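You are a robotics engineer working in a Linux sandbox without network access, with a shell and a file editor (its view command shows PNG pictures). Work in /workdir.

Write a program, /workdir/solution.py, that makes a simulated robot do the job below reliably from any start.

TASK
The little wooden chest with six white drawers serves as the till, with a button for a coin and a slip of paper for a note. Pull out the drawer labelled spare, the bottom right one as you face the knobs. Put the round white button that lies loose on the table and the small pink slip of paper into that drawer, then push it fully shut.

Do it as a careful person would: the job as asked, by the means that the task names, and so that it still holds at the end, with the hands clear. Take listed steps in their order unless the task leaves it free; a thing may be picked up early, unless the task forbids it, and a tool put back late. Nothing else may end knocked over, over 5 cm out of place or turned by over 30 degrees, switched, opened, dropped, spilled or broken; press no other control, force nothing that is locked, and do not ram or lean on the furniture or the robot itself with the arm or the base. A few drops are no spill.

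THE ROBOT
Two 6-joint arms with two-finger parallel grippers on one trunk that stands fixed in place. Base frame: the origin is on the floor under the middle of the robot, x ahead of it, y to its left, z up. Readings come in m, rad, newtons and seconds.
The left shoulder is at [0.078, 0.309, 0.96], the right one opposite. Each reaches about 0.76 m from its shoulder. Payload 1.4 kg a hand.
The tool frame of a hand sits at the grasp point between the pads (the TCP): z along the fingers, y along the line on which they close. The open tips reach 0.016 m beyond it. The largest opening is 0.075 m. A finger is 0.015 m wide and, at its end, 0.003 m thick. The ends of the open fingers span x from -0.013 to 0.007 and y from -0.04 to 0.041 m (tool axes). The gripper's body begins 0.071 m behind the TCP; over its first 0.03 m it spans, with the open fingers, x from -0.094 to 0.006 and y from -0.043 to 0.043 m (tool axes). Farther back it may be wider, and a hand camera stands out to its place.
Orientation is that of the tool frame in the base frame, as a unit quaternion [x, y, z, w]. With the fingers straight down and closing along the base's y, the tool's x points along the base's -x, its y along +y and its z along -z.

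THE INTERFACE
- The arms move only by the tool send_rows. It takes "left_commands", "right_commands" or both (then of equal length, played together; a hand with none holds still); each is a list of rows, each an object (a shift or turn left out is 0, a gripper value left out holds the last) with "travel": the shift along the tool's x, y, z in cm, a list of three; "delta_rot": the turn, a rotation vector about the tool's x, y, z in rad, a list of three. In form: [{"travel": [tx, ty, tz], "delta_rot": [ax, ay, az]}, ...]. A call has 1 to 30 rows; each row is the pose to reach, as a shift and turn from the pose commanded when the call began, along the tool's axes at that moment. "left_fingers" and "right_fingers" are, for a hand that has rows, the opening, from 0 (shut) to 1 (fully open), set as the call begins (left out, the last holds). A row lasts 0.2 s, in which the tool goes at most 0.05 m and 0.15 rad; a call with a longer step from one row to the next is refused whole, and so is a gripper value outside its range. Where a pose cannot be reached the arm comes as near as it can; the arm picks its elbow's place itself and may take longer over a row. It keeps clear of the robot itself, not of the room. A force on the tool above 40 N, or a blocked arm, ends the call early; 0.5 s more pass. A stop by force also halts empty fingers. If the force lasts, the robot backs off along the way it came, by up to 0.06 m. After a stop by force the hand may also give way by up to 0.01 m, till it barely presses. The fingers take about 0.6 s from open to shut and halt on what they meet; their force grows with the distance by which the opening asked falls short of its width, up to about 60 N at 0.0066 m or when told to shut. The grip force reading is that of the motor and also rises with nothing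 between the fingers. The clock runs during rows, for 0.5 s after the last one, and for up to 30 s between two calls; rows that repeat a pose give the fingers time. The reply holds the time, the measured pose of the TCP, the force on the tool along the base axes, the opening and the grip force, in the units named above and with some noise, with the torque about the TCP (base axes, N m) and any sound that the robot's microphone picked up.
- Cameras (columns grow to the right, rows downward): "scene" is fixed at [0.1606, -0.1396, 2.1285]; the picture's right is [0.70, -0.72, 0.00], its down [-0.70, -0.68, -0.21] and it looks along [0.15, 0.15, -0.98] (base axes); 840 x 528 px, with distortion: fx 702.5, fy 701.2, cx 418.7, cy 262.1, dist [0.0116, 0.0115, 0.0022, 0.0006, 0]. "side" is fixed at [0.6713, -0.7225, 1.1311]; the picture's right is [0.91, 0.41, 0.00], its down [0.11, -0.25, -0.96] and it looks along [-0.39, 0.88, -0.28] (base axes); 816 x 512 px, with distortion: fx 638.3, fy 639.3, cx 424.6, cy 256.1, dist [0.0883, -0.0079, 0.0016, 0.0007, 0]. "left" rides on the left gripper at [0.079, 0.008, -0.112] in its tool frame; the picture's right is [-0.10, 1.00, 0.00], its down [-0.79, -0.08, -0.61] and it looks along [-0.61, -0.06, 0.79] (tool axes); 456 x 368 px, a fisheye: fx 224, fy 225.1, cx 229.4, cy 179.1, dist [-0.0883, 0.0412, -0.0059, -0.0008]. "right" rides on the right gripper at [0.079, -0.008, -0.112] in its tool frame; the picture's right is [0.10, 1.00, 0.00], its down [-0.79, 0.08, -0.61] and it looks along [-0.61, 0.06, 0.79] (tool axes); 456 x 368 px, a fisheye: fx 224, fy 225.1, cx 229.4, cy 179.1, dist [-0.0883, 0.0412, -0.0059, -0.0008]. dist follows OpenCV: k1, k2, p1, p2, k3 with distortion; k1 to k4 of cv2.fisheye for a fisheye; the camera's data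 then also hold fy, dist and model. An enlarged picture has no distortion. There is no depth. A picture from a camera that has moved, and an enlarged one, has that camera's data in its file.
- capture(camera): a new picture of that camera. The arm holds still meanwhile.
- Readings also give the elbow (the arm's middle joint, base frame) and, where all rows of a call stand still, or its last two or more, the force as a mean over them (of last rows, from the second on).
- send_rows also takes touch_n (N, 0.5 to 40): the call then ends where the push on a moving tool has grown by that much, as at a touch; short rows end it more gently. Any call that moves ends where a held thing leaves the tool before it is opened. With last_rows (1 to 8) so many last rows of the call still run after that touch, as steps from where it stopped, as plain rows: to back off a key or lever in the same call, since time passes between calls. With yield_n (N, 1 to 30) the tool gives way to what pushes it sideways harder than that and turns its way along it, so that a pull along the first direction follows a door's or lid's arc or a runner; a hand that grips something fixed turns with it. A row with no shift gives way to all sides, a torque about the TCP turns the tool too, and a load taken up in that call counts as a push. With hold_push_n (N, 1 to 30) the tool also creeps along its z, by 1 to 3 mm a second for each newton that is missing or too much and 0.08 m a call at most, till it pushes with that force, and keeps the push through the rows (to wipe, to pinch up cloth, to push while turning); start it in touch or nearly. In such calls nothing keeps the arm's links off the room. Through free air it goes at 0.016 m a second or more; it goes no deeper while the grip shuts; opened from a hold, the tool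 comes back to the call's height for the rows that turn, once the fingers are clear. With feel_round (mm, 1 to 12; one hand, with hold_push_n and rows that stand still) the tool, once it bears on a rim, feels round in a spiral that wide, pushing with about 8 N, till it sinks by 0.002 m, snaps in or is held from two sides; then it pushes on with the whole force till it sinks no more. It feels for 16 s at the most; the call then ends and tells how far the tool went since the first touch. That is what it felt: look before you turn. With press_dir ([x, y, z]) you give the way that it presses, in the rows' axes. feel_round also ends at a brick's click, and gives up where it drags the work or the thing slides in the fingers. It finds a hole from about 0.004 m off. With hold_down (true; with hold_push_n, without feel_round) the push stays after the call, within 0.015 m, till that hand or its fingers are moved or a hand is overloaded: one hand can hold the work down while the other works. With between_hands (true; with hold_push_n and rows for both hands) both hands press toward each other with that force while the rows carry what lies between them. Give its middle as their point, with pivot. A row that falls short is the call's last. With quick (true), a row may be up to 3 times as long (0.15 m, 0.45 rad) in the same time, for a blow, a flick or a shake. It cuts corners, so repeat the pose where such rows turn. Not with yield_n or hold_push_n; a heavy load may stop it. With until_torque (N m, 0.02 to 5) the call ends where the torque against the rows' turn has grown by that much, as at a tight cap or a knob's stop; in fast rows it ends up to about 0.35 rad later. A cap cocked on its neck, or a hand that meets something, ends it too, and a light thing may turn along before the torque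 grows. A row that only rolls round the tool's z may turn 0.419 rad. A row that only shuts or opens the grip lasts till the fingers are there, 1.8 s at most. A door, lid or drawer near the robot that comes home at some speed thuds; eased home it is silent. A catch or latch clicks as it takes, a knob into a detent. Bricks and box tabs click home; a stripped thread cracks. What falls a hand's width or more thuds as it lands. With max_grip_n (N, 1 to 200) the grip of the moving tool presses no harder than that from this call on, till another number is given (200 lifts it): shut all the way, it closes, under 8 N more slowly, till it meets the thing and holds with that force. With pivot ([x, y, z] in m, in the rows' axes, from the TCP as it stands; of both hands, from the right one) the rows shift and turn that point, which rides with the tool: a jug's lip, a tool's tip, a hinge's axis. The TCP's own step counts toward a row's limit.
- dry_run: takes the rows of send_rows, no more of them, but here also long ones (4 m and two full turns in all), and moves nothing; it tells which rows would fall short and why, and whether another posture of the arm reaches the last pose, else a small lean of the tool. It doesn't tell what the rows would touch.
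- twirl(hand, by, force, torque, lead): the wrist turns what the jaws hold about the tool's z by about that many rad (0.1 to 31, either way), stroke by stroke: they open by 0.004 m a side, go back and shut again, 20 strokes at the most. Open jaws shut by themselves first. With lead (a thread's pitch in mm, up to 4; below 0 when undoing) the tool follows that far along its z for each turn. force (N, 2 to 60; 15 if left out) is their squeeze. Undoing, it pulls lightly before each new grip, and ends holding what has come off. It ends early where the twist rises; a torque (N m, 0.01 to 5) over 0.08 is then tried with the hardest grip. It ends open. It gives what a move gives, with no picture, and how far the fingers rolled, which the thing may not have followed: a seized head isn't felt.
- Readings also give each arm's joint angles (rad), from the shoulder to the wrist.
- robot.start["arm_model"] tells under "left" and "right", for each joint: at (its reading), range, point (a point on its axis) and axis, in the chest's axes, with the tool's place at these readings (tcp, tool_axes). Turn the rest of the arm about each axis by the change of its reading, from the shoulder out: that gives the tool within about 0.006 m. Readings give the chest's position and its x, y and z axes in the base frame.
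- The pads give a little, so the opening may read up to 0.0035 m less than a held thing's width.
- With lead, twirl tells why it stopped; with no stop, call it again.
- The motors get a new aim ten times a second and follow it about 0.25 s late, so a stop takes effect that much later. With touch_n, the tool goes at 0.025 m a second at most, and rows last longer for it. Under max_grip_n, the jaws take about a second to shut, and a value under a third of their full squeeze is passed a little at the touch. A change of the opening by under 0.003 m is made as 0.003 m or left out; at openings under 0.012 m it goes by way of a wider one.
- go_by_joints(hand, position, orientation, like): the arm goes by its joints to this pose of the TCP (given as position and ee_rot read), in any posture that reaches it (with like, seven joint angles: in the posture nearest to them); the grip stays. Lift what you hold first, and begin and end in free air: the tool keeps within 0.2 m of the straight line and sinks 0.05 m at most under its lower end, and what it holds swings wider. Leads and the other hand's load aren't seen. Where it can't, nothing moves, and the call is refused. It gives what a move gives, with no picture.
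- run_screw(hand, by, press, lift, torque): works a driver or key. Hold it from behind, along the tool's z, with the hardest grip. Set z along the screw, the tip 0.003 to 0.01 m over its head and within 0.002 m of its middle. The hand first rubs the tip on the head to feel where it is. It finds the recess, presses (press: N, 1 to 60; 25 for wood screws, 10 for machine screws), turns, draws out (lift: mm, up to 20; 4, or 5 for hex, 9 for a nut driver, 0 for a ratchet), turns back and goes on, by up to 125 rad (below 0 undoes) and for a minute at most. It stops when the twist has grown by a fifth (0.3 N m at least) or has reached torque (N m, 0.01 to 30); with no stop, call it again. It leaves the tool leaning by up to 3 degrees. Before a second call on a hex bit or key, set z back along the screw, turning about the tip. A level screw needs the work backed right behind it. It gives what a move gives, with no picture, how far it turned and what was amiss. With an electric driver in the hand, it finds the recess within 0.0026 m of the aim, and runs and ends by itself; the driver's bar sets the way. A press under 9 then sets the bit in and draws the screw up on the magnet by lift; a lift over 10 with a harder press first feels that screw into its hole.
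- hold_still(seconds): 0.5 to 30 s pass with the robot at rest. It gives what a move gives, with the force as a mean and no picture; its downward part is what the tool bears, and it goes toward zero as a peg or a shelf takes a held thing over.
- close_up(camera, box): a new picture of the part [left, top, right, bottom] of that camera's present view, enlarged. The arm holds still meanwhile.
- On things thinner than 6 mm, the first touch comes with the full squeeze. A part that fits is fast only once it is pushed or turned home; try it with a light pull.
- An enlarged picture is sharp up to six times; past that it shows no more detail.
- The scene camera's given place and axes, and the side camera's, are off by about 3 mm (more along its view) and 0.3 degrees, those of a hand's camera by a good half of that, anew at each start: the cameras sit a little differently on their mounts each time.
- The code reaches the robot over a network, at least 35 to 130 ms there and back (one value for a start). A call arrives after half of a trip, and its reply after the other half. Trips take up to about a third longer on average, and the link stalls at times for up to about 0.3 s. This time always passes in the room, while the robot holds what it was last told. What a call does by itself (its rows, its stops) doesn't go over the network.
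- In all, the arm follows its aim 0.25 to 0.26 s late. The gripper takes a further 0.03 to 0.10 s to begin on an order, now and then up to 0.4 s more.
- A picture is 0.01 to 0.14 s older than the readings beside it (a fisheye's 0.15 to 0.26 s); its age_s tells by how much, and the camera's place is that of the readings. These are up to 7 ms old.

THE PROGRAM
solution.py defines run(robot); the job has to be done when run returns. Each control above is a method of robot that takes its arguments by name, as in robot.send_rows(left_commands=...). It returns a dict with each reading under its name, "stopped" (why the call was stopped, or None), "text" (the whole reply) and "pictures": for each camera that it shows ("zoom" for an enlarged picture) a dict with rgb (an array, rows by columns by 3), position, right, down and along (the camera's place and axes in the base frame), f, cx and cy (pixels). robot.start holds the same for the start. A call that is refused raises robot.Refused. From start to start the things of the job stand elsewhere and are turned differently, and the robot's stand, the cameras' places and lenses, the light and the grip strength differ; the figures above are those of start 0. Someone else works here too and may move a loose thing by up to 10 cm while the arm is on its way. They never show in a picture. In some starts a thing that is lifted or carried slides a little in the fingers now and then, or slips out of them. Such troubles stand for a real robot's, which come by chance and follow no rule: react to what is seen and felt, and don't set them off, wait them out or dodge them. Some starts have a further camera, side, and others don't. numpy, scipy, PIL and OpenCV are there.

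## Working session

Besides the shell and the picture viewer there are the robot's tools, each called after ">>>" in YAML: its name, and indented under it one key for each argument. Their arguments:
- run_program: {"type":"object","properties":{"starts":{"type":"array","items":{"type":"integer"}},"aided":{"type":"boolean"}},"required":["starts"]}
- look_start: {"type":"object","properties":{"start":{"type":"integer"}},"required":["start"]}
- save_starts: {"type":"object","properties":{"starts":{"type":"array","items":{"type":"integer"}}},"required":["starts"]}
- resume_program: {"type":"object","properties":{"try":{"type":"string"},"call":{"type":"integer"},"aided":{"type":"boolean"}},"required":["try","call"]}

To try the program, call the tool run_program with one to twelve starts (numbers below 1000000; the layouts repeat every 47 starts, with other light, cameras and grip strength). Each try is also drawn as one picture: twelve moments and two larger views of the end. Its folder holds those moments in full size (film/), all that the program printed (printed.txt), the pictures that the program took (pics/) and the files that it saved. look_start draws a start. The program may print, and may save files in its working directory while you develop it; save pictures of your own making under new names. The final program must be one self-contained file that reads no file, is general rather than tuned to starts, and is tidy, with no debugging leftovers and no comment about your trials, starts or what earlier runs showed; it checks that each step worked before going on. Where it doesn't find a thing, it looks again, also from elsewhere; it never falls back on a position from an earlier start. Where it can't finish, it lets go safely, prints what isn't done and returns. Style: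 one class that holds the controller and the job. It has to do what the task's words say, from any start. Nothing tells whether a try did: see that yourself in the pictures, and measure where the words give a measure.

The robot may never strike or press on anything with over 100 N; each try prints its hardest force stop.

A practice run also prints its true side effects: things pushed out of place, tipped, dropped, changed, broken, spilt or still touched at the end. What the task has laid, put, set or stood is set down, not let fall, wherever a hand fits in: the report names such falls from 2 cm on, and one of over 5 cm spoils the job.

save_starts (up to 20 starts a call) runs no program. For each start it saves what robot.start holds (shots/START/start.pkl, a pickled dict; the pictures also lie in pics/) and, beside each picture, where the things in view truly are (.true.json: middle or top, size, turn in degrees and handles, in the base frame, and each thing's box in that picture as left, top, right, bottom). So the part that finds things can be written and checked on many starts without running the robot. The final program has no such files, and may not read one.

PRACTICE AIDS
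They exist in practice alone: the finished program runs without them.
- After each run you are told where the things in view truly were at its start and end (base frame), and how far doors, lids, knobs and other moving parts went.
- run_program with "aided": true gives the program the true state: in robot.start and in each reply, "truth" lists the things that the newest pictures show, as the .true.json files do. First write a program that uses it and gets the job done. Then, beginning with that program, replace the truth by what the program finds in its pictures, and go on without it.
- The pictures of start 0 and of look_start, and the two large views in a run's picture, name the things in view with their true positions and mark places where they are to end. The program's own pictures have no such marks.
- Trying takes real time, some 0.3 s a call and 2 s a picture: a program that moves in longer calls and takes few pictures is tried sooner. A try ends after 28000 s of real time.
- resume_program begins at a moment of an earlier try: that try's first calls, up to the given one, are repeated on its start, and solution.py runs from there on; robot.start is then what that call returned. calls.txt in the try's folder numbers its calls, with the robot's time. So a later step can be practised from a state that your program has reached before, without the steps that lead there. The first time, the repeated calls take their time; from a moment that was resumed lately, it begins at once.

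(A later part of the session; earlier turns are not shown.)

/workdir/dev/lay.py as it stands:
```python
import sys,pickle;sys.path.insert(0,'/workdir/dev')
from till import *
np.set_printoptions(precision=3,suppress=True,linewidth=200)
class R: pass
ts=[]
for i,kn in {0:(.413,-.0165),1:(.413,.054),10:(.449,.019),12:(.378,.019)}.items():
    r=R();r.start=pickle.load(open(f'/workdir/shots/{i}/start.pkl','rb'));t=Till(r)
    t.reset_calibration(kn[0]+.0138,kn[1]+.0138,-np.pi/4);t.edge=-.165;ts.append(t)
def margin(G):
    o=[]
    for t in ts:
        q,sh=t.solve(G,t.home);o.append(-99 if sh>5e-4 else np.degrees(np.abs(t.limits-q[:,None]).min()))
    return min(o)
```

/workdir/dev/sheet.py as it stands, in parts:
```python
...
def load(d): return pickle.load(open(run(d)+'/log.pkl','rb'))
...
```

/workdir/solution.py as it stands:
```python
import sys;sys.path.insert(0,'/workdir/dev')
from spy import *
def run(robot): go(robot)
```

```bash
cd /workdir; sed -n 720,1154p dev/till.py
```

```text
            self.chest_may_have_moved()
            if not self.take_bearings():
                raise RuntimeError("the chest is not where it was")

    def match_chest(self, picture, camera, prior):
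        """The best fit of the chest's outline: the share of it found, the camera's error and its spread."""
        def outline_for(change):
            moved = nudged(camera, change)
            return self.in_sight(picture, moved, chest_outline(moved[:3, 3], self.drawn))

        best = (0.0, np.zeros(6), prior)
        outline = outline_for(best[1])
        if len(outline) >= 60:
            for guess in rough_camera_errors(picture, outline, camera, prior):
                outline = outline_for(guess)
                if len(outline) >= 60:
                    fit = fit_outline(picture, (0, 0.25, 1), outline, camera, prior, guess)
                    best = max(best, fit, key=lambda fit: fit[0])
        return best

    def chest_may_have_moved(self):
        self.spread = self.spread + np.diag(np.r_[np.zeros(6), 0.003, 0.003, 0.0, 0.012, np.zeros(6)] ** 2)

    def plan_view(self, picture, low, high, z, cell):
        """A level patch as the hand's camera sees it: its points, and log colours with NaN where hidden."""
        grid, camera = level_grid(low, high, z, cell), self.camera()
        per_cell = picture["f"] * cell / np.linalg.norm(grid.mean((0, 1)) - camera[:3, 3])
        view = colours_at(picture, camera, grid, max(0.5, 0.4 * per_cell))
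        hidden = behind_hand(carry(inverse(self.pose()), grid), self.mount[:3, 3], self.opening())
        hidden |= unit(grid - camera[:3, 3]) @ camera[:3, 2] < np.cos(FIELD)
        for box_low, box_high in chest_boxes(self.drawn):
            hidden |= behind_box(grid, camera[:3, 3], box_low - 0.001, box_high + 0.001)
        if z < FLOOR_Z:
            hidden |= behind_box(grid, camera[:3, 3], (-FACE_HALF, -self.drawn, 0.0), (FACE_HALF, 0.01, WALL_TOP))
        view[hidden] = np.nan
        return grid, view

    def match_thing(self, thing, picture, low, high, ground, cell, angles, least):
        """The spot (x, y, angle) within these bounds where at least this share of the thing's rim shows, or None."""
        grid, view = self.plan_view(picture, low, high, ground + THICKNESS[thing], cell)
        score, row, column, angle = match_flat(view, thing, np.radians(angles) if thing == SLIP else [0.0], cell)
        return np.r_[grid[row, column, :2], angle % np.pi] if score > least else None

    def look_at(self, thing, spot):
        """Measure a thing that should lie near the spot in an enlarged picture; None if it is not there."""
        half = 0.03 if thing == BUTTON else 0.048
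        low, high = spot[:2] - half, spot[:2] + half
        picture = self.zoom([(x, y, 0.0) for x in (low[0], high[0]) for y in (low[1], high[1])], 3)
        spot = self.match_thing(thing, picture, low, high, 0.0, 0.001, np.arange(0, 180, 6), 0.65)
        if spot is None:
            return None
        low, high = spot[:2] - half + 0.012, spot[:2] + half - 0.012
        return self.match_thing(thing, picture, low, high, 0.0, 0.0004, np.degrees(spot[2]) + np.arange(-4.5, 5, 1.5), 0.72)

    def measure_edge(self, picture, x, low, high):
        """How clearly the table's front edge shows near x, for each y in steps from low to high."""
        _, view = self.plan_view(picture, (x - 0.08, low - 0.002), (x + 0.08, high + 0.002), 0.0, 0.0005)
        step = np.nan_to_num(view[6:] - view[:-6])
        strength = np.tanh(np.linalg.norm(cv2.blur(step, (40, 1)), axis=2) / 0.4)
        rows, columns = np.indices(strength.shape, np.float32)
        lines = [np.nan_to_num(sample(strength, np.stack([columns, rows + slope * (columns - columns.mean())], -1))).mean(1)
                 for slope in np.linspace(-0.04, 0.04, 9)]
        return low - 0.0005 + 0.0005 * np.arange(len(strength)), np.max(lines, 0)

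    def measure_drawer(self):
        """How far the spare drawer stands out, by its face and knob; None where they do not show."""
        camera = self.camera()
        picture = self.zoom(list(itertools.product((-0.05, 0.05), (-0.125, 0.0), (0.0, 0.06))), 5)
        per_mm = picture["f"] * 1e-3 / np.linalg.norm(camera[:3, 3] - KNOB)
        image, found = log_colours(picture, max(0.8, 0.4 * per_mm)), []
        for drawn in np.arange(-0.003, 0.1, 0.0005):
            outline = self.in_sight(picture, camera, np.array(drawer_outline(camera[:3, 3], -Y * drawn)))
            if len(outline) > 25:
                pixels, normals, _ = outline_in_picture(picture, camera, outline)
                near, far = sample(image, np.array([pixels - 0.8 * per_mm * normals, pixels + 0.8 * per_mm * normals]))
                found.append((np.tanh(np.linalg.norm(np.nan_to_num(near - far), axis=1) / 0.4).mean(), drawn))
        score, drawn = max(found, default=(0.0, None))
        return drawn if score > 0.5 else None

    def look_from(self, view):
        """Go to a view, with the fingers out of the way. True if the chest shows from there."""
        goal = hand_pose(*view)
        if not np.allclose(self.pose(), goal, atol=0.02):
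            self.travel(goal, MAX_OPENING)
        return self.take_bearings()

    # ------------------------------------------------------------ finding things

    def find_chest(self):
        if self.reading["left_position"][1] < 0.38:
            self.swing_aside("left", (0.27, 0.45))
        for _ in range(2):
            for camera in ("scene", "side"):
                if camera in self.robot.start["pictures"]:
                    score, *place = chest_in_picture(self.robot.capture(camera=camera)["pictures"][camera])
                    self.reset_calibration(*place)
                    if score > 0.45 and all([self.look_from(view) for view in CHEST_VIEWS]):
                        return
            self.swing_aside("right", (0.27, -0.35))
        raise RuntimeError("the chest was not found")

    def find_edge(self):
        """The table's edge is the one line that shows at the same place from two viewpoints."""
        clearness = []
        for view in EDGE_VIEWS:
            self.look_from(view)
            places, clear = self.measure_edge(self.robot.capture(camera="right")["pictures"]["right"], 0.08, -0.21, -0.1)
            clearness.append(cv2.GaussianBlur(clear, (0, 0), 3).ravel())
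        self.edge = places[np.prod(clearness, 0).argmax()]

    def locate(self, thing):
        """Where the thing lies on the table. If that is not known, look from one place after another."""
        for view in TABLE_VIEWS:
            if self.spots[thing] is None:
                self.look_from(view)
                picture = self.robot.capture(camera="right")["pictures"]["right"]
                spot = self.match_thing(thing, picture, (-0.3, self.edge - 0.03), (0.4, 0.2), 0.0, 0.002,
                                        np.arange(0, 180, 15), 0.72)
                self.spots[thing] = None if spot is None else self.look_at(thing, spot)
        return self.spots[thing]

    def in_drawer(self, thing):
        for view in INSIDE_VIEWS:
            if not self.look_from(view):
                continue
            low, high = (-INNER_HALF, -self.drawn), (INNER_HALF, 0.02)
            picture = self.zoom([(x, y, FLOOR_Z) for x in (low[0], high[0]) for y in (low[1], high[1])], 5)
            if self.match_thing(thing, picture, low, high, FLOOR_Z, 0.001, np.arange(0, 180, 6), 0.72) is not None:
                return True
        return False

    def check_drawer(self):
        """Measure how far the drawer stands out, which the hand may have changed, and the chest's place with it."""
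        self.seen_shut = False
        self.chest_may_have_moved()
        for view in FRONT_VIEWS:
            drawn = self.measure_drawer() if self.look_from(view) else None
            if drawn is not None:
                self.drawn = float(drawn) if drawn > 0.0012 else 0.0
                self.seen_shut = self.drawn == 0
                return
        raise RuntimeError("the drawer cannot be seen")

    # ------------------------------------------------------------ working the drawer

    def pull_drawer(self):
        for _ in range(4):
            if self.drawn > DRAWN_OUT - 0.004:
                return
            knob, out = KNOB - Y * self.drawn, -Y * (DRAWN_OUT - self.drawn)
            grasps = (hand_pose(knob, heading, pitch, 90) for pitch in (70, 66, 62, 58) for heading in (120, 130, 110))
            ways = (approach(shifted(grasp, 0.004 * grasp[:3, 2]), 0.035) for grasp in grasps)
            way = next((way for way in ways if self.within_reach(way + [shifted(pose, out) for pose in way])), None)
            if way is None:
                raise RuntimeError("the knob is out of reach")
            self.travel(way[0], 0.026)
            self.face_chest()
            self.settle(way[1])
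            self.glide(way[2], 0.005)
            self.settle(way[2])
            self.grip(0.0, max_grip_n=25)
            if self.opening() > 0.008:
                goal = shifted(self.pose(), out)
                self.glide(shifted(goal, 0.012 * Y), 0.008)
                self.glide(goal, 0.004)
                self.drawn, self.seen_shut = DRAWN_OUT, False
            self.grip(0.026)
            self.relax(-0.03 * way[2][:3, 2])
            self.check_drawer()
        if self.drawn <= DRAWN_OUT - 0.004:
            raise RuntimeError("the drawer does not come out")

    def shut_drawer(self):
        """Ease the drawer home with the shut fingertips on its face, beside the knob."""
        for beyond in (0.001, 0.002, 0.003, 0.005):
            if self.drawn == 0:
                return
            pushes = (hand_pose((0.031, FACE_Y, 0.03), heading, pitch, 90) for pitch in (62, 55) for heading in (105, 115))
            homes = (shifted(push, Y * (FACE_Y - carry(push, hand_points(0.0))[:, 1].max())) for push in pushes)
            ways = ([shifted(home, -Y * (self.drawn + 0.02)), home] for home in homes)
            way = next((way for way in ways if self.within_reach(way)), None)
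            if way is None:
                raise RuntimeError("the drawer's face is out of reach")
            self.travel(way[0], 0.0)
            self.face_chest()
            self.settle(way[0], 0.002)
            for offset, step in ((-0.025, 0.008), (-0.012, 0.003), (beyond, 0.0007), (beyond, 0.0007)):
                if offset > -self.drawn - 0.01 and self.glide(shifted(way[1], offset * Y), step):
                    break
            self.drawn = 0.0
            self.glide(shifted(way[1], (0.0, -0.035, 0.01)), 0.008)
            self.check_drawer()
        if self.drawn:
            raise RuntimeError("the drawer does not shut")

    # ------------------------------------------------------------ sliding things over the table

    def come_over(self, thing, way, opening):
        """Go to the start of a way to the thing and look at it again. Returns the shift that the way
        needs, or None where the thing is no longer there."""
        spot = self.spots[thing]
        self.travel(way[0], opening)
        self.take_bearings()
        if unit(self.camera()[:3, 3] - (*spot[:2], 0.0))[2] < 0.4:
            return np.zeros(3)
        self.spots[thing] = seen = self.look_at(thing, spot)
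        if seen is None or np.linalg.norm((seen - spot)[:2]) > 0.008:
            return None
        return np.r_[(seen - spot)[:2], 0.0]

    def slip_paths(self, ends):
        """Paths from the slip to one of these ends that keep away from the button."""
        start, button = self.spots[SLIP][:2], self.spots[BUTTON]
        lane = [(start[0] + 0.03, -0.085), (0.09, -0.085)] if start[0] < 0.06 else [(start[0] + 0.04, start[1])]
        paths = [spaced([start, *via, end], 0.018) for end in ends for via in ([], lane)]
        return [path for path in paths if button is None or np.linalg.norm(path - button[:2], axis=1).min() > APART]

    def slide(self, thing, paths, twist=0.0):
        """Press the fingertips on the thing and draw it along one of the paths, turning it by twist
        (degrees). False where the hand has no room for any of them."""
        spot = self.spots[thing]
        opening, off_middle, depth = (0.014, 0.008, 0.005) if thing == SLIP else (0.0, 0.0, 0.008)
        stances, enough = (UPRIGHT + [(42, 0)], 0.012) if thing == SLIP else (UPRIGHT + LEANING, 0.007)

        def way_for(path, heading, pitch, lean):
            turns = np.linspace(0, twist, len(path))
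            angles = spot[2] + np.radians(turns)
            points = np.c_[path + off_middle * np.c_[np.cos(angles), np.sin(angles)], np.full(len(path), THICKNESS[thing])]
            poses = [touch_pose(point, heading + by - twist / 2, pitch, lean) for point, by in zip(points, turns)]
            return approach(poses[0]) + poses[1:]

        way = self.roomiest((way_for(path, heading, *stance) for stance in stances for heading in HEADINGS
                             for path in paths[:4]), opening, enough, 0.0)
        if way is None:
            return False
        shift = self.come_over(thing, way, opening)
        if shift is None:
            return True
        self.settle(shifted(way[2], shift - 0.008 * way[2][:3, 2]))
        self.glide(shifted(way[2], shift - 0.004 * Z), 0.003)
        for pose in [shifted(way[2], shift)] + through(way[2:], 0.02, 0.15) + [way[-1]] * 3:
            press = self.tips()[2] - carry(self.strain(), TIP)[2]
            goal = shifted(pose, Z * (self.tips()[2] - carry(pose, TIP)[2] + press - depth))
            if np.linalg.norm((carry(way[-1], TIP) - self.tips())[:2]) < 0.0015 and not twist:
                break
            if self.glide(goal, 0.006):
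                break
        moved = carry(self.pose() @ inverse(shifted(way[2], shift)), (*self.spots[thing][:2], 0.0))
        self.relax(0.012 * Z)
        self.travel(shifted(way[-1], (way[0] - way[2])[:3, 3] + 0.02 * Z))
        self.take_bearings()
        self.spots[thing] = self.look_at(thing, moved)
        return True

    def draw_button_out(self):
        """Slide the button away from the chest, where it lies too close for a grip."""
        spot = self.spots[BUTTON][:2]
        away = unit(spot - np.clip(spot, CASE_LO[:2], CASE_HI[:2]))
        knob = min(((x, KNOB[1]) for x in COLUMNS), key=lambda knob: np.linalg.norm(spot - knob))
        start = spot + 0.003 * unit(away + unit(spot - knob))
        return spot[1] > self.edge + 0.06 and self.slide(BUTTON, [spaced([start, start + 0.04 * away], 0.018)])

    # ------------------------------------------------------------ taking and laying down

    def way_to_button(self, drawn):
        grasps = (shifted(touch_pose((*self.spots[BUTTON][:2], 0.0), heading, pitch),
                          turn(Z * np.radians(heading)) @ (-back * X))
                  for pitch, back in ((15, 0.003), (25, 0.003), (5, 0.003), (35, 0.001), (45, 0.0)) for heading in HEADINGS)
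        return self.roomiest(map(approach, grasps), 0.036, 0.014, 0.009, chest_boxes(drawn))

    def holds(self):
        return self.held is not None and self.opening() > LEAST_GRIP[self.held]

    def set_held(self, thing=None, load=()):
        """Note what the hand holds, with points on it in tool axes."""
        self.held, self.load = thing, np.reshape(load, (-1, 3))

    def take_button(self):
        """One try at picking up the button. False where the hand has no room for it."""
        way = self.way_to_button(self.drawn)
        if way is None:
            return self.draw_button_out()
        shift = self.come_over(BUTTON, way, 0.036)
        if shift is None:
            return True
        self.settle(shifted(way[2], shift + 0.008 * Z))
        self.glide(shifted(way[2], shift - 0.002 * Z), 0.003)
        self.grip(0.0, max_grip_n=20)
        if LEAST_GRIP[BUTTON] < self.opening() < 0.025:
            rim = np.c_[flat_outline(BUTTON, 0)[0] + carry(way[2], TIP)[:2], np.zeros(24)]
            self.set_held(BUTTON, carry(inverse(way[2]), rim))
        else:
            self.grip(0.036)
        self.spots[BUTTON] = None
        self.relax((way[0] - way[2])[:3, 3])
        return True

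    def take_slip(self):
        """One step toward holding the slip: it is slid out over the table's edge, and then taken by
        its faces. False where the hand has no room for it."""
        x, y, angle = self.spots[SLIP]
        askew = 90 - np.degrees(angle)
        if abs(x - STATION_X) > 0.025 or abs(askew) > 20 or self.edge + SLIP_HALF[0] - y < OVERHANG - 0.004:
            twist = np.clip(askew, -45, 45) * (abs(askew) > 8)
            end = (STATION_X, self.edge + (SLIP_HALF[0] - OVERHANG if abs(askew - twist) < 12 else 0.05))
            return self.slide(SLIP, self.slip_paths([end]), twist)
        tips = np.array([x - (y - self.edge + 0.01) / np.tan(angle), self.edge - 0.0025, 0.004])
        grasps = (hand_pose(tips, 90, pitch, 90) for pitch in (72, 68, 64, 60, 55))
        ways = ([shifted(grasp, (0, -0.035, 0.025)), shifted(grasp, -0.03 * Y), grasp] for grasp in grasps)
        way = next((way for way in ways if self.within_reach(way)), None)
        if way is None:
            return False
        self.travel(way[0], 0.032)
        self.take_bearings()
        self.settle(way[1])
        self.glide(shifted(way[2], -0.004 * Y), 0.006)
        self.settle(way[2])
        self.grip(0.0, max_grip_n=30)
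        self.spots[SLIP] = None
        juts = y + SLIP_HALF[0] - tips[1]
        self.set_held(SLIP, [TIP + (side, 0.0, along * juts) for side in (-0.016, 0.0, 0.016) for along in (0.1, 0.5, 1.0)])
        self.relax(np.array([0.0, -0.005, 0.04]))
        return True

    def lay_down(self, places, pitches, rise):
        """Carry the held thing to the roomiest of these places, lower it by rise till it touches, and let go."""
        wide = 0.027 if self.held == BUTTON else 0.01
        ends = [release_pose(self.held, place, pitch) for pitch in pitches for place in np.array(places)]
        way = self.roomiest(([shifted(end, np.array([0, -back, rise]) * k / 5) for k in range(5, -1, -1)]
                             for end in ends for back in (0.0, 0.01, 0.02)), wide, 0.02, 0.0)
        if way is None:
            raise RuntimeError(f"the hand has no room to lay the {self.held} down")
        for _ in range(3):
            if not self.travel(way[0]):
                if self.clearance(way, wide) < 0.02:
                    self.face_chest()
                self.settle(way[0])
                if not any(self.glide(pose, 0.006) for pose in (way[2], way[4], way[5])):
                    self.grip(wide)
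                    self.set_held()
                for pose in (way[3], way[0]):
                    if pose[2, 3] > self.pose()[2, 3]:
                        self.glide(pose, 0.008)
            if not self.holds():
                self.set_held()
                return
        raise RuntimeError(f"the hand is blocked on its way with the {self.held}")

    def lay_aside(self):
        """Lay what the hand holds on a free part of the table."""
        if self.holds():
            others = [spot[:2] for spot in self.spots.values() if spot is not None]
            self.lay_down([(*rest, 0.0) for rest in BUTTON_RESTS if all(np.linalg.norm(rest - other) > APART for other in others)],
                          (20, 30), 0.025)
        self.set_held()

    # ------------------------------------------------------------ the job

    def lay_out(self):
        """Before the drawer is in the way, bring the things to where the hand gets at them once it is open."""
        for _ in range(10):
            button, slip = (None if thing in self.stowed else self.locate(thing) for thing in (BUTTON, SLIP))
            slip_far = slip is not None and (slip[0] < 0.11 or slip[1] > -0.02)
            paths = self.slip_paths(SLIP_RESTS) if slip_far else None
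            if button is not None and (paths == [] or self.way_to_button(DRAWN_OUT) is None) and self.take_button():
                self.lay_aside()
            elif not (paths and self.slide(SLIP, paths)):
                return

    def stow(self, thing):
        """Get the thing from the table into the open drawer, and see that it lies there."""
        if thing == BUTTON:
            take, pitches, rise = self.take_button, (20, 25, 30, 35), 0.055
            places = [(0.0, y, FLOOR_Z) for y in np.arange(-0.066, -0.04, 0.002)]
        else:
            take, pitches, rise = self.take_slip, (25, 32), 0.07
            places = [(x, y, FLOOR_Z) for y in np.arange(-0.06, -0.03, 0.003) for x in (0.018, 0.01)]
        for _ in range(10):
            if self.locate(thing) is None or not take():
                break
            if self.holds():
                self.lay_down(places, pitches, rise)
                if self.in_drawer(thing):
                    self.stowed.add(thing)
                    return
            self.set_held()
        if self.spots[thing] is None and self.in_drawer(thing):
            self.stowed.add(thing)

    def do_round(self):
        if self.state is None:
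            self.find_chest()
            self.check_drawer()
        if len(self.stowed) < 2:
            self.find_edge()
            self.lay_out()
            self.pull_drawer()
        for thing in (BUTTON, SLIP):
            if thing not in self.stowed:
                self.stow(thing)
        self.shut_drawer()

    def let_go(self):
        """Set down what the hand may hold, draw the hand back, and forget where things were."""
        if self.state is not None:
            self.lay_aside()
            self.grip(min(self.opening() + 0.012, MAX_OPENING))
            self.glide(approach(self.pose(), 0.03)[0], 0.01)
            self.travel(hand_pose(*CHEST_VIEWS[1]), MAX_OPENING)
        self.state, self.spots = None, {BUTTON: None, SLIP: None}

    def undone(self):
        missing = [f"the {thing} is not in the drawer" for thing in (BUTTON, SLIP) if thing not in self.stowed]
        return missing if self.seen_shut else missing + ["the drawer is not shut"]

    def work(self):
        troubles = (RuntimeError, self.robot.Refused)
        self.fit_fingers(self.lens)
        for _ in range(3):
            try:
                self.do_round()
            except troubles as trouble:
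                print(f"Stopped: {trouble}")
                try:
                    self.let_go()
                except troubles:
                    break
            if not self.undone():
                print("Done: the button and the slip are in the drawer, and it is shut.")
                return
        print(f"Not done: {'; '.join(self.undone())}.")


def run(robot):
    Till(robot).work()
```

```bash
cd /workdir; cat dev/spy.py; cat dev/res.py; cat dev/tr.sh; cat dev/plan.py; cat dev/ed.py
```

```text
"""dev harness: runs Till with a log of calls, pictures and method results"""
import sys,pickle,time,traceback,copy;sys.path.insert(0,'/workdir/dev')
import till
from till import *
np.set_printoptions(precision=1,suppress=True,linewidth=200)
KEYS=('state','spread','seen_at','drawn','edge','mount','reading','load','aim','held')
class Spy:
    def __init__(s,robot): s.r=robot;s.start=robot.start;s.Refused=robot.Refused;s.log=[];s.owner=None;s.truth={};s.n=0;s.np=0;s.note(robot.start)
    def note(s,r):
        for t in r.get('truth') or []:
            if t['name']!='button' or t['centre'][2]<.815: s.truth[t['name']]=t
    def __getattr__(s,n):
        f=getattr(s.r,n)
        def call(**kw):
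            r=f(**kw);o=s.owner;s.n+=1;s.note(r)
            if 'right_commands' in kw or 'left_commands' in kw:
                s.log.append(('move','/'.join(o.stack),kw,{k:v for k,v in r.items() if k!='truth'}))
                x=[l for l in r['text'].split('\n') if not l.startswith(('stops so far','left_','right_','chest','time_s','right joints','left joints'))]
                if x: o.out('   !',s.n,x)
            for k,p in r.get('pictures',{}).items():
                s.log.append(('pic','/'.join(o.stack[-2:]),p,o.reading,r.get('truth'),{k:copy.copy(getattr(o,k)) for k in KEYS},kw.get('camera')));s.np+=1
            return r
        return call
def short(v):
    if isinstance(v,np.ndarray): return str((1000*v).round(1)) if v.size<=3 else 'A'
    if isinstance(v,float): return '%.4g'%v
    if isinstance(v,list): return 'L%d'%len(v)
    if isinstance(v,tuple): return '('+','.join(short(x) for x in v)+')'
    return 'D' if isinstance(v,dict) else str(v)
class Dev(Till):
    SNAP=()
    def __init__(s,robot):
        s.stack=[];s.f=open('trace.txt','w');super().__init__(Spy(robot));s.robot.owner=s;s.C=None
        t=s.robot.truth.get('spare drawer')
        if t: s.C=frame(turn(-Z*np.pi/4),[*t['handles'][0][:2],.76])@frame(origin=[0,.0195,0])
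    def out(s,*a): print(*a,file=s.f,flush=True)
    def where(s):
        o=''
        if s.state is not None:
            P=s.pose();z=P[:3,2];o='tip %s h%.0f p%.0f'%(short(s.tips()),np.degrees(np.arctan2(z[1],z[0])),np.degrees(np.arccos(-z[2])))
        return '[%d/%d t%.0f %s w%.1f]'%(s.robot.n,s.robot.np,s.reading['time_s'],o,1000*s.opening())
    def truth(s):
        if s.C is None: return ''
        T=s.robot.truth;o=' TRUE'
        for k,n in(('b','button'),('s','pink offcut of collage paper')):
            if n in T: o+=' '+k+short(carry(inverse(s.C),T[n]['centre']))
        return o+' d%.0f'%(1000*T['spare drawer']['now'])
    def snap(s,cam='side',at=None,half=0.07):
        if cam not in s.robot.start['pictures']: cam='scene'
        P=carry(s.chest(),s.tips() if at is None else at);p=s.robot.start['pictures'][cam];L=carry(inverse(camera_pose(p)),P);u=project(p,L);h=half*p['f']/L[2];H,W=p['rgb'].shape[:2]
        s.stack.append('SNAP')
        try: s.robot.close_up(camera=cam,box=[int(v) for v in (max(0,u[0]-h*1.6),max(0,u[1]-h),min(W,u[0]+h*1.6),min(H,u[1]+h))])
        except s.robot.Refused as e: s.out('refused',e)
        s.stack.pop()
def wrap(name,cls):
    f=getattr(cls,name)
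    def g(s,*a,**k):
        s.stack.append(name);t0=time.process_time()
        if name in BIG: s.out(' '*len(s.stack)+'>',name,*[short(x) for x in a])
        try: r=f(s,*a,**k)
        finally: s.stack.pop()
        if name in QUIET: s.out(' '*len(s.stack),name,short(r[0]) if name=='match_chest' else short(r));return r
        s.out(' '*len(s.stack),name,*[short(x) for x in a if not isinstance(x,dict)][:2],'->',short(r),s.where(),s.truth() if name in TR else '','cpu%.0f'%(time.process_time()-t0) if name in BIG else '')
        if name in s.SNAP: s.snap()
        return r
    setattr(Dev,name,g)
BIG='find_chest find_edge lay_out pull_drawer shut_drawer slide take_button take_slip lay_down in_drawer'.split()
QUIET=['match_chest','fit_fingers'];TR=['look_at','measure_drawer','in_drawer']
for n in BIG+QUIET+'look_at measure_drawer grip relax settle travel'.split(): wrap(n,Till)
_mf=till.match_flat
def go(robot,cls=Dev,job=None):
    s=cls(robot)
    def mf(*a):
        r=_mf(*a);s.out(' '*len(s.stack),'   flat',a[1],a[3],'%.2f'%r[0]);return r
    till.match_flat=mf
    try: (job or cls.work)(s)
    except Exception: s.out(traceback.format_exc());print(traceback.format_exc()[-600:])
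    finally:
        s.out('edge',s.edge,'stowed',s.stowed);
        pickle.dump(dict(start=s.robot.start,log=s.robot.log),open('log.pkl','wb'))
# summary of a run_program call from the dev traces: res.py 015
import sys,glob,re
for d in sorted(glob.glob(f'/workdir/runs/{sys.argv[1]}_*')):
    T=open(d+'/trace.txt').read().split('\n');m=[int(100*float(l.split()[-1])) for l in T if l.split()[:1]==['match_chest']]
    ev=[]
    for l in T:
        w=l.split()
        if w[:1]==['!']: ev.append('!'+l.split('[')[1][:40])
        elif w[:1]==['>'] and w[1] not in('find_edge','lay_out'): ev.append({'find_chest':'F','pull_drawer':'P','shut_drawer':'S','take_button':'b','take_slip':'s','lay_down':'L','in_drawer':'?','slide':'~'+''.join(w[2:3])[:1]}[w[1]])
        elif w[:1]==['measure_drawer']: ev.append('d'+(w[2] if w[2]=='None' else '%.1f'%(1000*float(w[2]))))
        elif w[:1]==['look_at'] and '-> None' in l: ev.append('x')
        elif w[:1]==['in_drawer'] and w[3]=='False': ev.append('NO')
    print(d.split('_')[-1],*ev,'| low:',[x for x in m if 0<x<65])
#!/bin/bash
# tr.sh RUNDIR from to
f=$(ls -d /workdir/runs/$1)/trace.txt
grep -nv -e travel -e settle -e '> [a-z_]* *[a-z]*$' $f | sed -E 's/ +/ /g; s/\[ /[/g; s/TRUE/T/; s/match_chest/mc/; s/ cpu[0-9]+//; s/\.[0-9]+ ?([] ])/\1/g' > /dev/null
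python3 - "$f" ${2:-0} ${3:-9999} <<'PY'
import sys,re
out='';
for i,l in enumerate(open(sys.argv[1])):
    if not int(sys.argv[2])<=i<=int(sys.argv[3]): continue
    w=l.split()
    if not w or w[0] in('travel','settle','>'): continue
    if w[0]=='match_chest': out+='m%d '%(100*float(w[-1]));continue
    if w[0]=='flat': out+='f%d '%(100*float(w[-1]));continue
    l=' '.join(w).replace('[ ','[').replace(' ]',']').replace('TRUE','T')
    l=re.sub(r'\[([-\d. ]+)\]',lambda m:'('+','.join('%.0f'%float(x) for x in m.group(1).split())+')',l)
    if w[0]=='look_at': l=re.sub(r' tip .*?w[\d.]+','',l)
    print(out+'|%d '%i+l[:200]);out=''
print(out)
PY
# offline: planning for every button layout x chest places
import sys,time;sys.path.insert(0,'/workdir/dev')
from lay import *
B=np.load('/workdir/dev/buttons.npy')[:47]
def hp(P): z=P[:3,2];return 'h%.0fp%.0f'%(np.degrees(np.arctan2(z[1],z[0])),np.degrees(np.arccos(-z[2])))
class Stop(Exception): pass
for k,t in enumerate(ts[2:3]):
    t.edge=-.16;o=[]
    for i,b in enumerate(B):
        t.spots[BUTTON]=np.r_[b,0];t.spots[SLIP]=np.array([-.134,-.08,1.83]);t.drawn=0.;t.set_held()
        blocked=t.slip_paths(SLIP_RESTS)==[];w=t.way_to_button(DRAWN_OUT)
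        if w is None or blocked:
            w0=t.way_to_button(0.)
            if w0 is None:
                def co(th,way,op): o.append('%d:DRAG %s c%.0f'%(i,hp(way[2]),1000*t.clearance(way,0.)));raise Stop
                t.come_over=co
                try: t.draw_button_out();o.append('%d:NONE'%i)
                except Stop: pass
            else: o.append('%d:%s%s'%(i,'B' if blocked else 'a',hp(w0[2])))
        else:
            t.drawn=DRAWN_OUT;t.pose=lambda s=None,P=w[0]:P
            t.set_held(BUTTON,carry(inverse(w[2]),np.c_[flat_outline(BUTTON,0)[0]+b,np.zeros(24)]))
            g=shifted(release_pose(BUTTON,np.array([0,-.048,FLOOR_Z]),35),.055*Z)
            try:
                r=t.route(g,.021);c=min(t.clearance([p],.021) for p in through([t.pose(),*r],.01))
                if len(r)>3 or c<.01 or max(carry(p,TIP)[2] for p in r)>.09 or 'p15' not in hp(w[2]): o.append('%d:%s n%d z%.0f c%.0f'%(i,hp(w[2]),len(r),1000*max(carry(p,TIP)[2] for p in r),1000*c))
            except RuntimeError: o.append('%d:NOROUTE'%i)
            del t.pose
    print(k,*o,sep=' | ')
class Ed:
    def __init__(s,f='/workdir/dev/till.py'): s.f=f;s.s=open(f).read()
    def rep(s,a,b,n=1):
        assert s.s.count(a)==n,(a,s.s.count(a));s.s=s.s.replace(a,b)
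    def block(s,first,last,new):
        i=s.s.index(first);j=s.s.index(last,i) if last else len(s.s);s.s=s.s[:i]+new+s.s[j:]
    def save(s): open(s.f,'w').write(s.s)
```

```bash
cd /workdir; cp solution.py dev/wrapper.py; cp dev/till.py solution.py; cp dev/till.py dev/till_v3.py; cat dev/lay.py; python3 -c "
import numpy as np
B=np.load('dev/buttons.npy')[:47]
print(' '.join('%d:(%.0f,%.0f)'%(i,*(1000*b)) for i,b in enumerate(B)))"
```

```text
import sys,pickle;sys.path.insert(0,'/workdir/dev')
from till import *
np.set_printoptions(precision=3,suppress=True,linewidth=200)
class R: pass
ts=[]
for i,kn in {0:(.413,-.0165),1:(.413,.054),10:(.449,.019),12:(.378,.019)}.items():
    r=R();r.start=pickle.load(open(f'/workdir/shots/{i}/start.pkl','rb'));t=Till(r)
    t.reset_calibration(kn[0]+.0138,kn[1]+.0138,-np.pi/4);t.edge=-.165;ts.append(t)
def margin(G):
    o=[]
    for t in ts:
        q,sh=t.solve(G,t.home);o.append(-99 if sh>5e-4 else np.degrees(np.abs(t.limits-q[:,None]).min()))
    return min(o)
0:(214,22) 1:(58,-45) 2:(214,-130) 3:(-8,-147) 4:(-2,-143) 5:(26,-125) 6:(134,-0) 7:(206,-118) 8:(141,-56) 9:(186,-50) 10:(168,-94) 11:(-17,-25) 12:(156,-111) 13:(226,-92) 14:(71,-37) 15:(141,-104) 16:(150,-114) 17:(209,-85) 18:(120,-109) 19:(233,-118) 20:(88,-84) 21:(95,75) 22:(120,-90) 23:(79,-49) 24:(-20,-86) 25:(-13,-123) 26:(98,61) 27:(218,-58) 28:(79,-93) 29:(174,60) 30:(139,-27) 31:(61,-59) 32:(69,-146) 33:(107,58) 34:(102,-45) 35:(245,-61) 36:(8,-133) 37:(93,60) 38:(226,-49) 39:(136,-141) 40:(33,-31) 41:(190,-49) 42:(211,-117) 43:(106,-111) 44:(112,-48) 45:(141,53) 46:(125,76)
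```

>>> run_program:
  starts: [94,98]

```text
start 94: the program ran to its end; ended at 249 s after 201 calls; force stops 0; side effects: none; picture: runs/018_start94/film.png
truly, at the start (base frame, m): spare drawer middle [0.459, 0.03, 0.782], slid to 0.0 (shut 0.0, open 0.095); button middle [0.594, -0.138, 0.762], turned 123.0 degrees; pink offcut of collage paper middle [0.276, 0.035, 0.761], its own corners [[0.276, 0.006, 0.76], [0.301, 0.05, 0.76], [0.275, 0.065, 0.76], [0.25, 0.021, 0.76]], 100% lying open; brown offcut of collage paper middle [0.283, 0.545, 0.761], its own corners [[0.263, 0.523, 0.76], [0.311, 0.538, 0.76], [0.302, 0.566, 0.76], [0.254, 0.552, 0.76]], 100% lying open; papered torso middle [0.171, 0.517, 0.766], turned -45.0 degrees; buttons drawer middle [0.459, 0.03, 0.838], slid to 0.0 (shut 0.0, open 0.095); pearl flourish middle [0.23, 0.611, 0.762], turned -45.0 degrees; blossoms drawer middle [0.386, 0.103, 0.838], slid to 0.0 (shut 0.0, open 0.095); buds drawer middle [0.312, 0.177, 0.838], slid to 0.0 (shut 0.0, open 0.095); white torso middle [0.118, 0.57, 0.766], turned -45.0 degrees; pearl flourish middle [0.201, 0.64, 0.762], turned -45.0 degrees; peach-rose dress form middle [0.503, 0.361, 0.779], turned -38.0 degrees; trim chest middle [0.399, 0.117, 0.819], turned -45.0 degrees; cameos drawer middle [0.386, 0.103, 0.782], slid to 0.0 (shut 0.0, open 0.095); flourish card middle [0.187, 0.654, 0.76], turned -45.0 degrees; glue sticks drawer middle [0.312, 0.177, 0.782], slid to 0.0 (shut 0.0, open 0.095)
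truly, at the end (base frame, m): spare drawer middle [0.459, 0.03, 0.782], slid to 0.0 (shut 0.0, open 0.095); button middle [0.461, 0.03, 0.773], turned 98.0 degrees; pink offcut of collage paper middle [0.478, 0.033, 0.774], its own corners [[0.471, 0.005, 0.773], [0.506, 0.04, 0.771], [0.485, 0.061, 0.773], [0.449, 0.026, 0.775]], 100% lying open; buttons drawer middle [0.459, 0.03, 0.838], slid to 0.0 (shut 0.0, open 0.095); blossoms drawer middle [0.386, 0.103, 0.838], slid to 0.0 (shut 0.0, open 0.095); cameos drawer middle [0.386, 0.103, 0.782], slid to 0.0 (shut 0.0, open 0.095); trim chest middle [0.399, 0.117, 0.819], turned -45.0 degrees; brown offcut of collage paper middle [0.283, 0.545, 0.761], its own corners [[0.263, 0.523, 0.76], [0.311, 0.538, 0.76], [0.302, 0.566, 0.76], [0.254, 0.552, 0.76]], 100% lying open; papered torso middle [0.171, 0.517, 0.766], turned -45.0 degrees; white paper rose middle [0.627, 0.018, 0.772], turned -180.0 degrees; white paper rose middle [0.66, -0.016, 0.772], turned -82.0 degrees; pearl flourish middle [0.23, 0.611, 0.762], turned -45.0 degrees; green rose tray middle [0.661, 0.018, 0.767], turned -45.0 degrees; buds drawer middle [0.312, 0.177, 0.838], slid to 0.0 (shut 0.0, open 0.095); white torso middle [0.118, 0.57, 0.766], turned -45.0 degrees; white paper rose middle [0.661, 0.053, 0.772], turned -126.0 degrees
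truly, parts that move: spare drawer slides from 0 (shut) to 95 (open) mm: 0 at the start, 0 to 94.1 on the way, 0 at the end; buttons drawer slides from 0 (shut) to 95 (open) mm: 0 at the start, 0 to 0 on the way, 0 at the end; blossoms drawer slides from 0 (shut) to 95 (open) mm: 0 at the start, 0 to 0 on the way, 0 at the end; buds drawer slides from 0 (shut) to 95 (open) mm: 0 at the start, 0 to 0 on the way, 0 at the end; cameos drawer slides from 0 (shut) to 95 (open) mm: 0 at the start, 0 to 0 on the way, 0 at the end; glue sticks drawer slides from 0 (shut) to 95 (open) mm: 0 at the start, 0 to 0 on the way, 0 at the end
Done: the button and the slip are in the drawer, and it is shut.

start 98: the program ran to its end; ended at 233 s after 185 calls; force stops 0; side effects: none; picture: runs/018_start98/film.png
truly, at the start (base frame, m): spare drawer middle [0.459, 0.03, 0.782], slid to 0.0 (shut 0.0, open 0.095); button middle [0.324, -0.102, 0.762], turned -167.0 degrees; pink offcut of collage paper middle [0.276, 0.035, 0.761], its own corners [[0.276, 0.006, 0.76], [0.301, 0.05, 0.76], [0.275, 0.065, 0.76], [0.25, 0.021, 0.76]], 100% lying open; brown offcut of collage paper middle [0.283, 0.545, 0.761], its own corners [[0.263, 0.523, 0.76], [0.311, 0.538, 0.76], [0.302, 0.566, 0.76], [0.254, 0.552, 0.76]], 100% lying open; papered torso middle [0.171, 0.517, 0.766], turned -45.0 degrees; pearl flourish middle [0.23, 0.611, 0.762], turned -45.0 degrees; buttons drawer middle [0.459, 0.03, 0.838], slid to 0.0 (shut 0.0, open 0.095); buds drawer middle [0.312, 0.177, 0.838], slid to 0.0 (shut 0.0, open 0.095); white torso middle [0.118, 0.57, 0.766], turned -45.0 degrees; blossoms drawer middle [0.386, 0.103, 0.838], slid to 0.0 (shut 0.0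, open 0.095); pearl flourish middle [0.201, 0.64, 0.762], turned -45.0 degrees; peach-rose dress form middle [0.503, 0.361, 0.779], turned -38.0 degrees; flourish card middle [0.187, 0.654, 0.76], turned -45.0 degrees; glue sticks drawer middle [0.312, 0.177, 0.782], slid to 0.0 (shut 0.0, open 0.095); rhinestone flourish middle [0.172, 0.669, 0.762], turned -45.0 degrees; pearl-trimmed dress form middle [0.581, 0.315, 0.872], turned -57.0 degrees
truly, at the end (base frame, m): spare drawer middle [0.459, 0.03, 0.782], slid to -0.0 (shut 0.0, open 0.095); button middle [0.455, 0.026, 0.773], turned -167.0 degrees; pink offcut of collage paper middle [0.475, 0.028, 0.774], its own corners [[0.468, 0.0, 0.773], [0.503, 0.035, 0.771], [0.482, 0.057, 0.772], [0.447, 0.022, 0.775]], 100% lying open; buttons drawer middle [0.459, 0.03, 0.838], slid to 0.0 (shut 0.0, open 0.095); blossoms drawer middle [0.386, 0.103, 0.838], slid to 0.0 (shut 0.0, open 0.095); cameos drawer middle [0.386, 0.103, 0.782], slid to 0.0 (shut 0.0, open 0.095); trim chest middle [0.399, 0.117, 0.819], turned -45.0 degrees; brown offcut of collage paper middle [0.283, 0.545, 0.761], its own corners [[0.263, 0.523, 0.76], [0.311, 0.538, 0.76], [0.302, 0.566, 0.76], [0.254, 0.552, 0.76]], 100% lying open; papered torso middle [0.171, 0.517, 0.766], turned -45.0 degrees; white paper rose middle [0.627, 0.018, 0.772], turned -180.0 degrees; white paper rose middle [0.66, -0.016, 0.772], turned -82.0 degrees; pearl flourish middle [0.23, 0.611, 0.762], turned -45.0 degrees; green rose tray middle [0.661, 0.018, 0.767], turned -45.0 degrees; buds drawer middle [0.312, 0.177, 0.838], slid to 0.0 (shut 0.0, open 0.095); white torso middle [0.118, 0.57, 0.766], turned -45.0 degrees; white paper rose middle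 [0.661, 0.053, 0.772], turned -126.0 degrees
truly, parts that move: spare drawer slides from 0 (shut) to 95 (open) mm: 0 at the start, 0 to 95 on the way, -0 at the end; buttons drawer slides from 0 (shut) to 95 (open) mm: 0 at the start, 0 to 0 on the way, 0 at the end; buds drawer slides from 0 (shut) to 95 (open) mm: 0 at the start, 0 to 0 on the way, 0 at the end; blossoms drawer slides from 0 (shut) to 95 (open) mm: 0 at the start, 0 to 0 on the way, 0 at the end; glue sticks drawer slides from 0 (shut) to 95 (open) mm: 0 at the start, 0 to 0 on the way, 0 at the end; cameos drawer slides from 0 (shut) to 95 (open) mm: 0 at the start, 0 to 0 on the way, 0 at the end
Done: the button and the slip are in the drawer, and it is shut.
```

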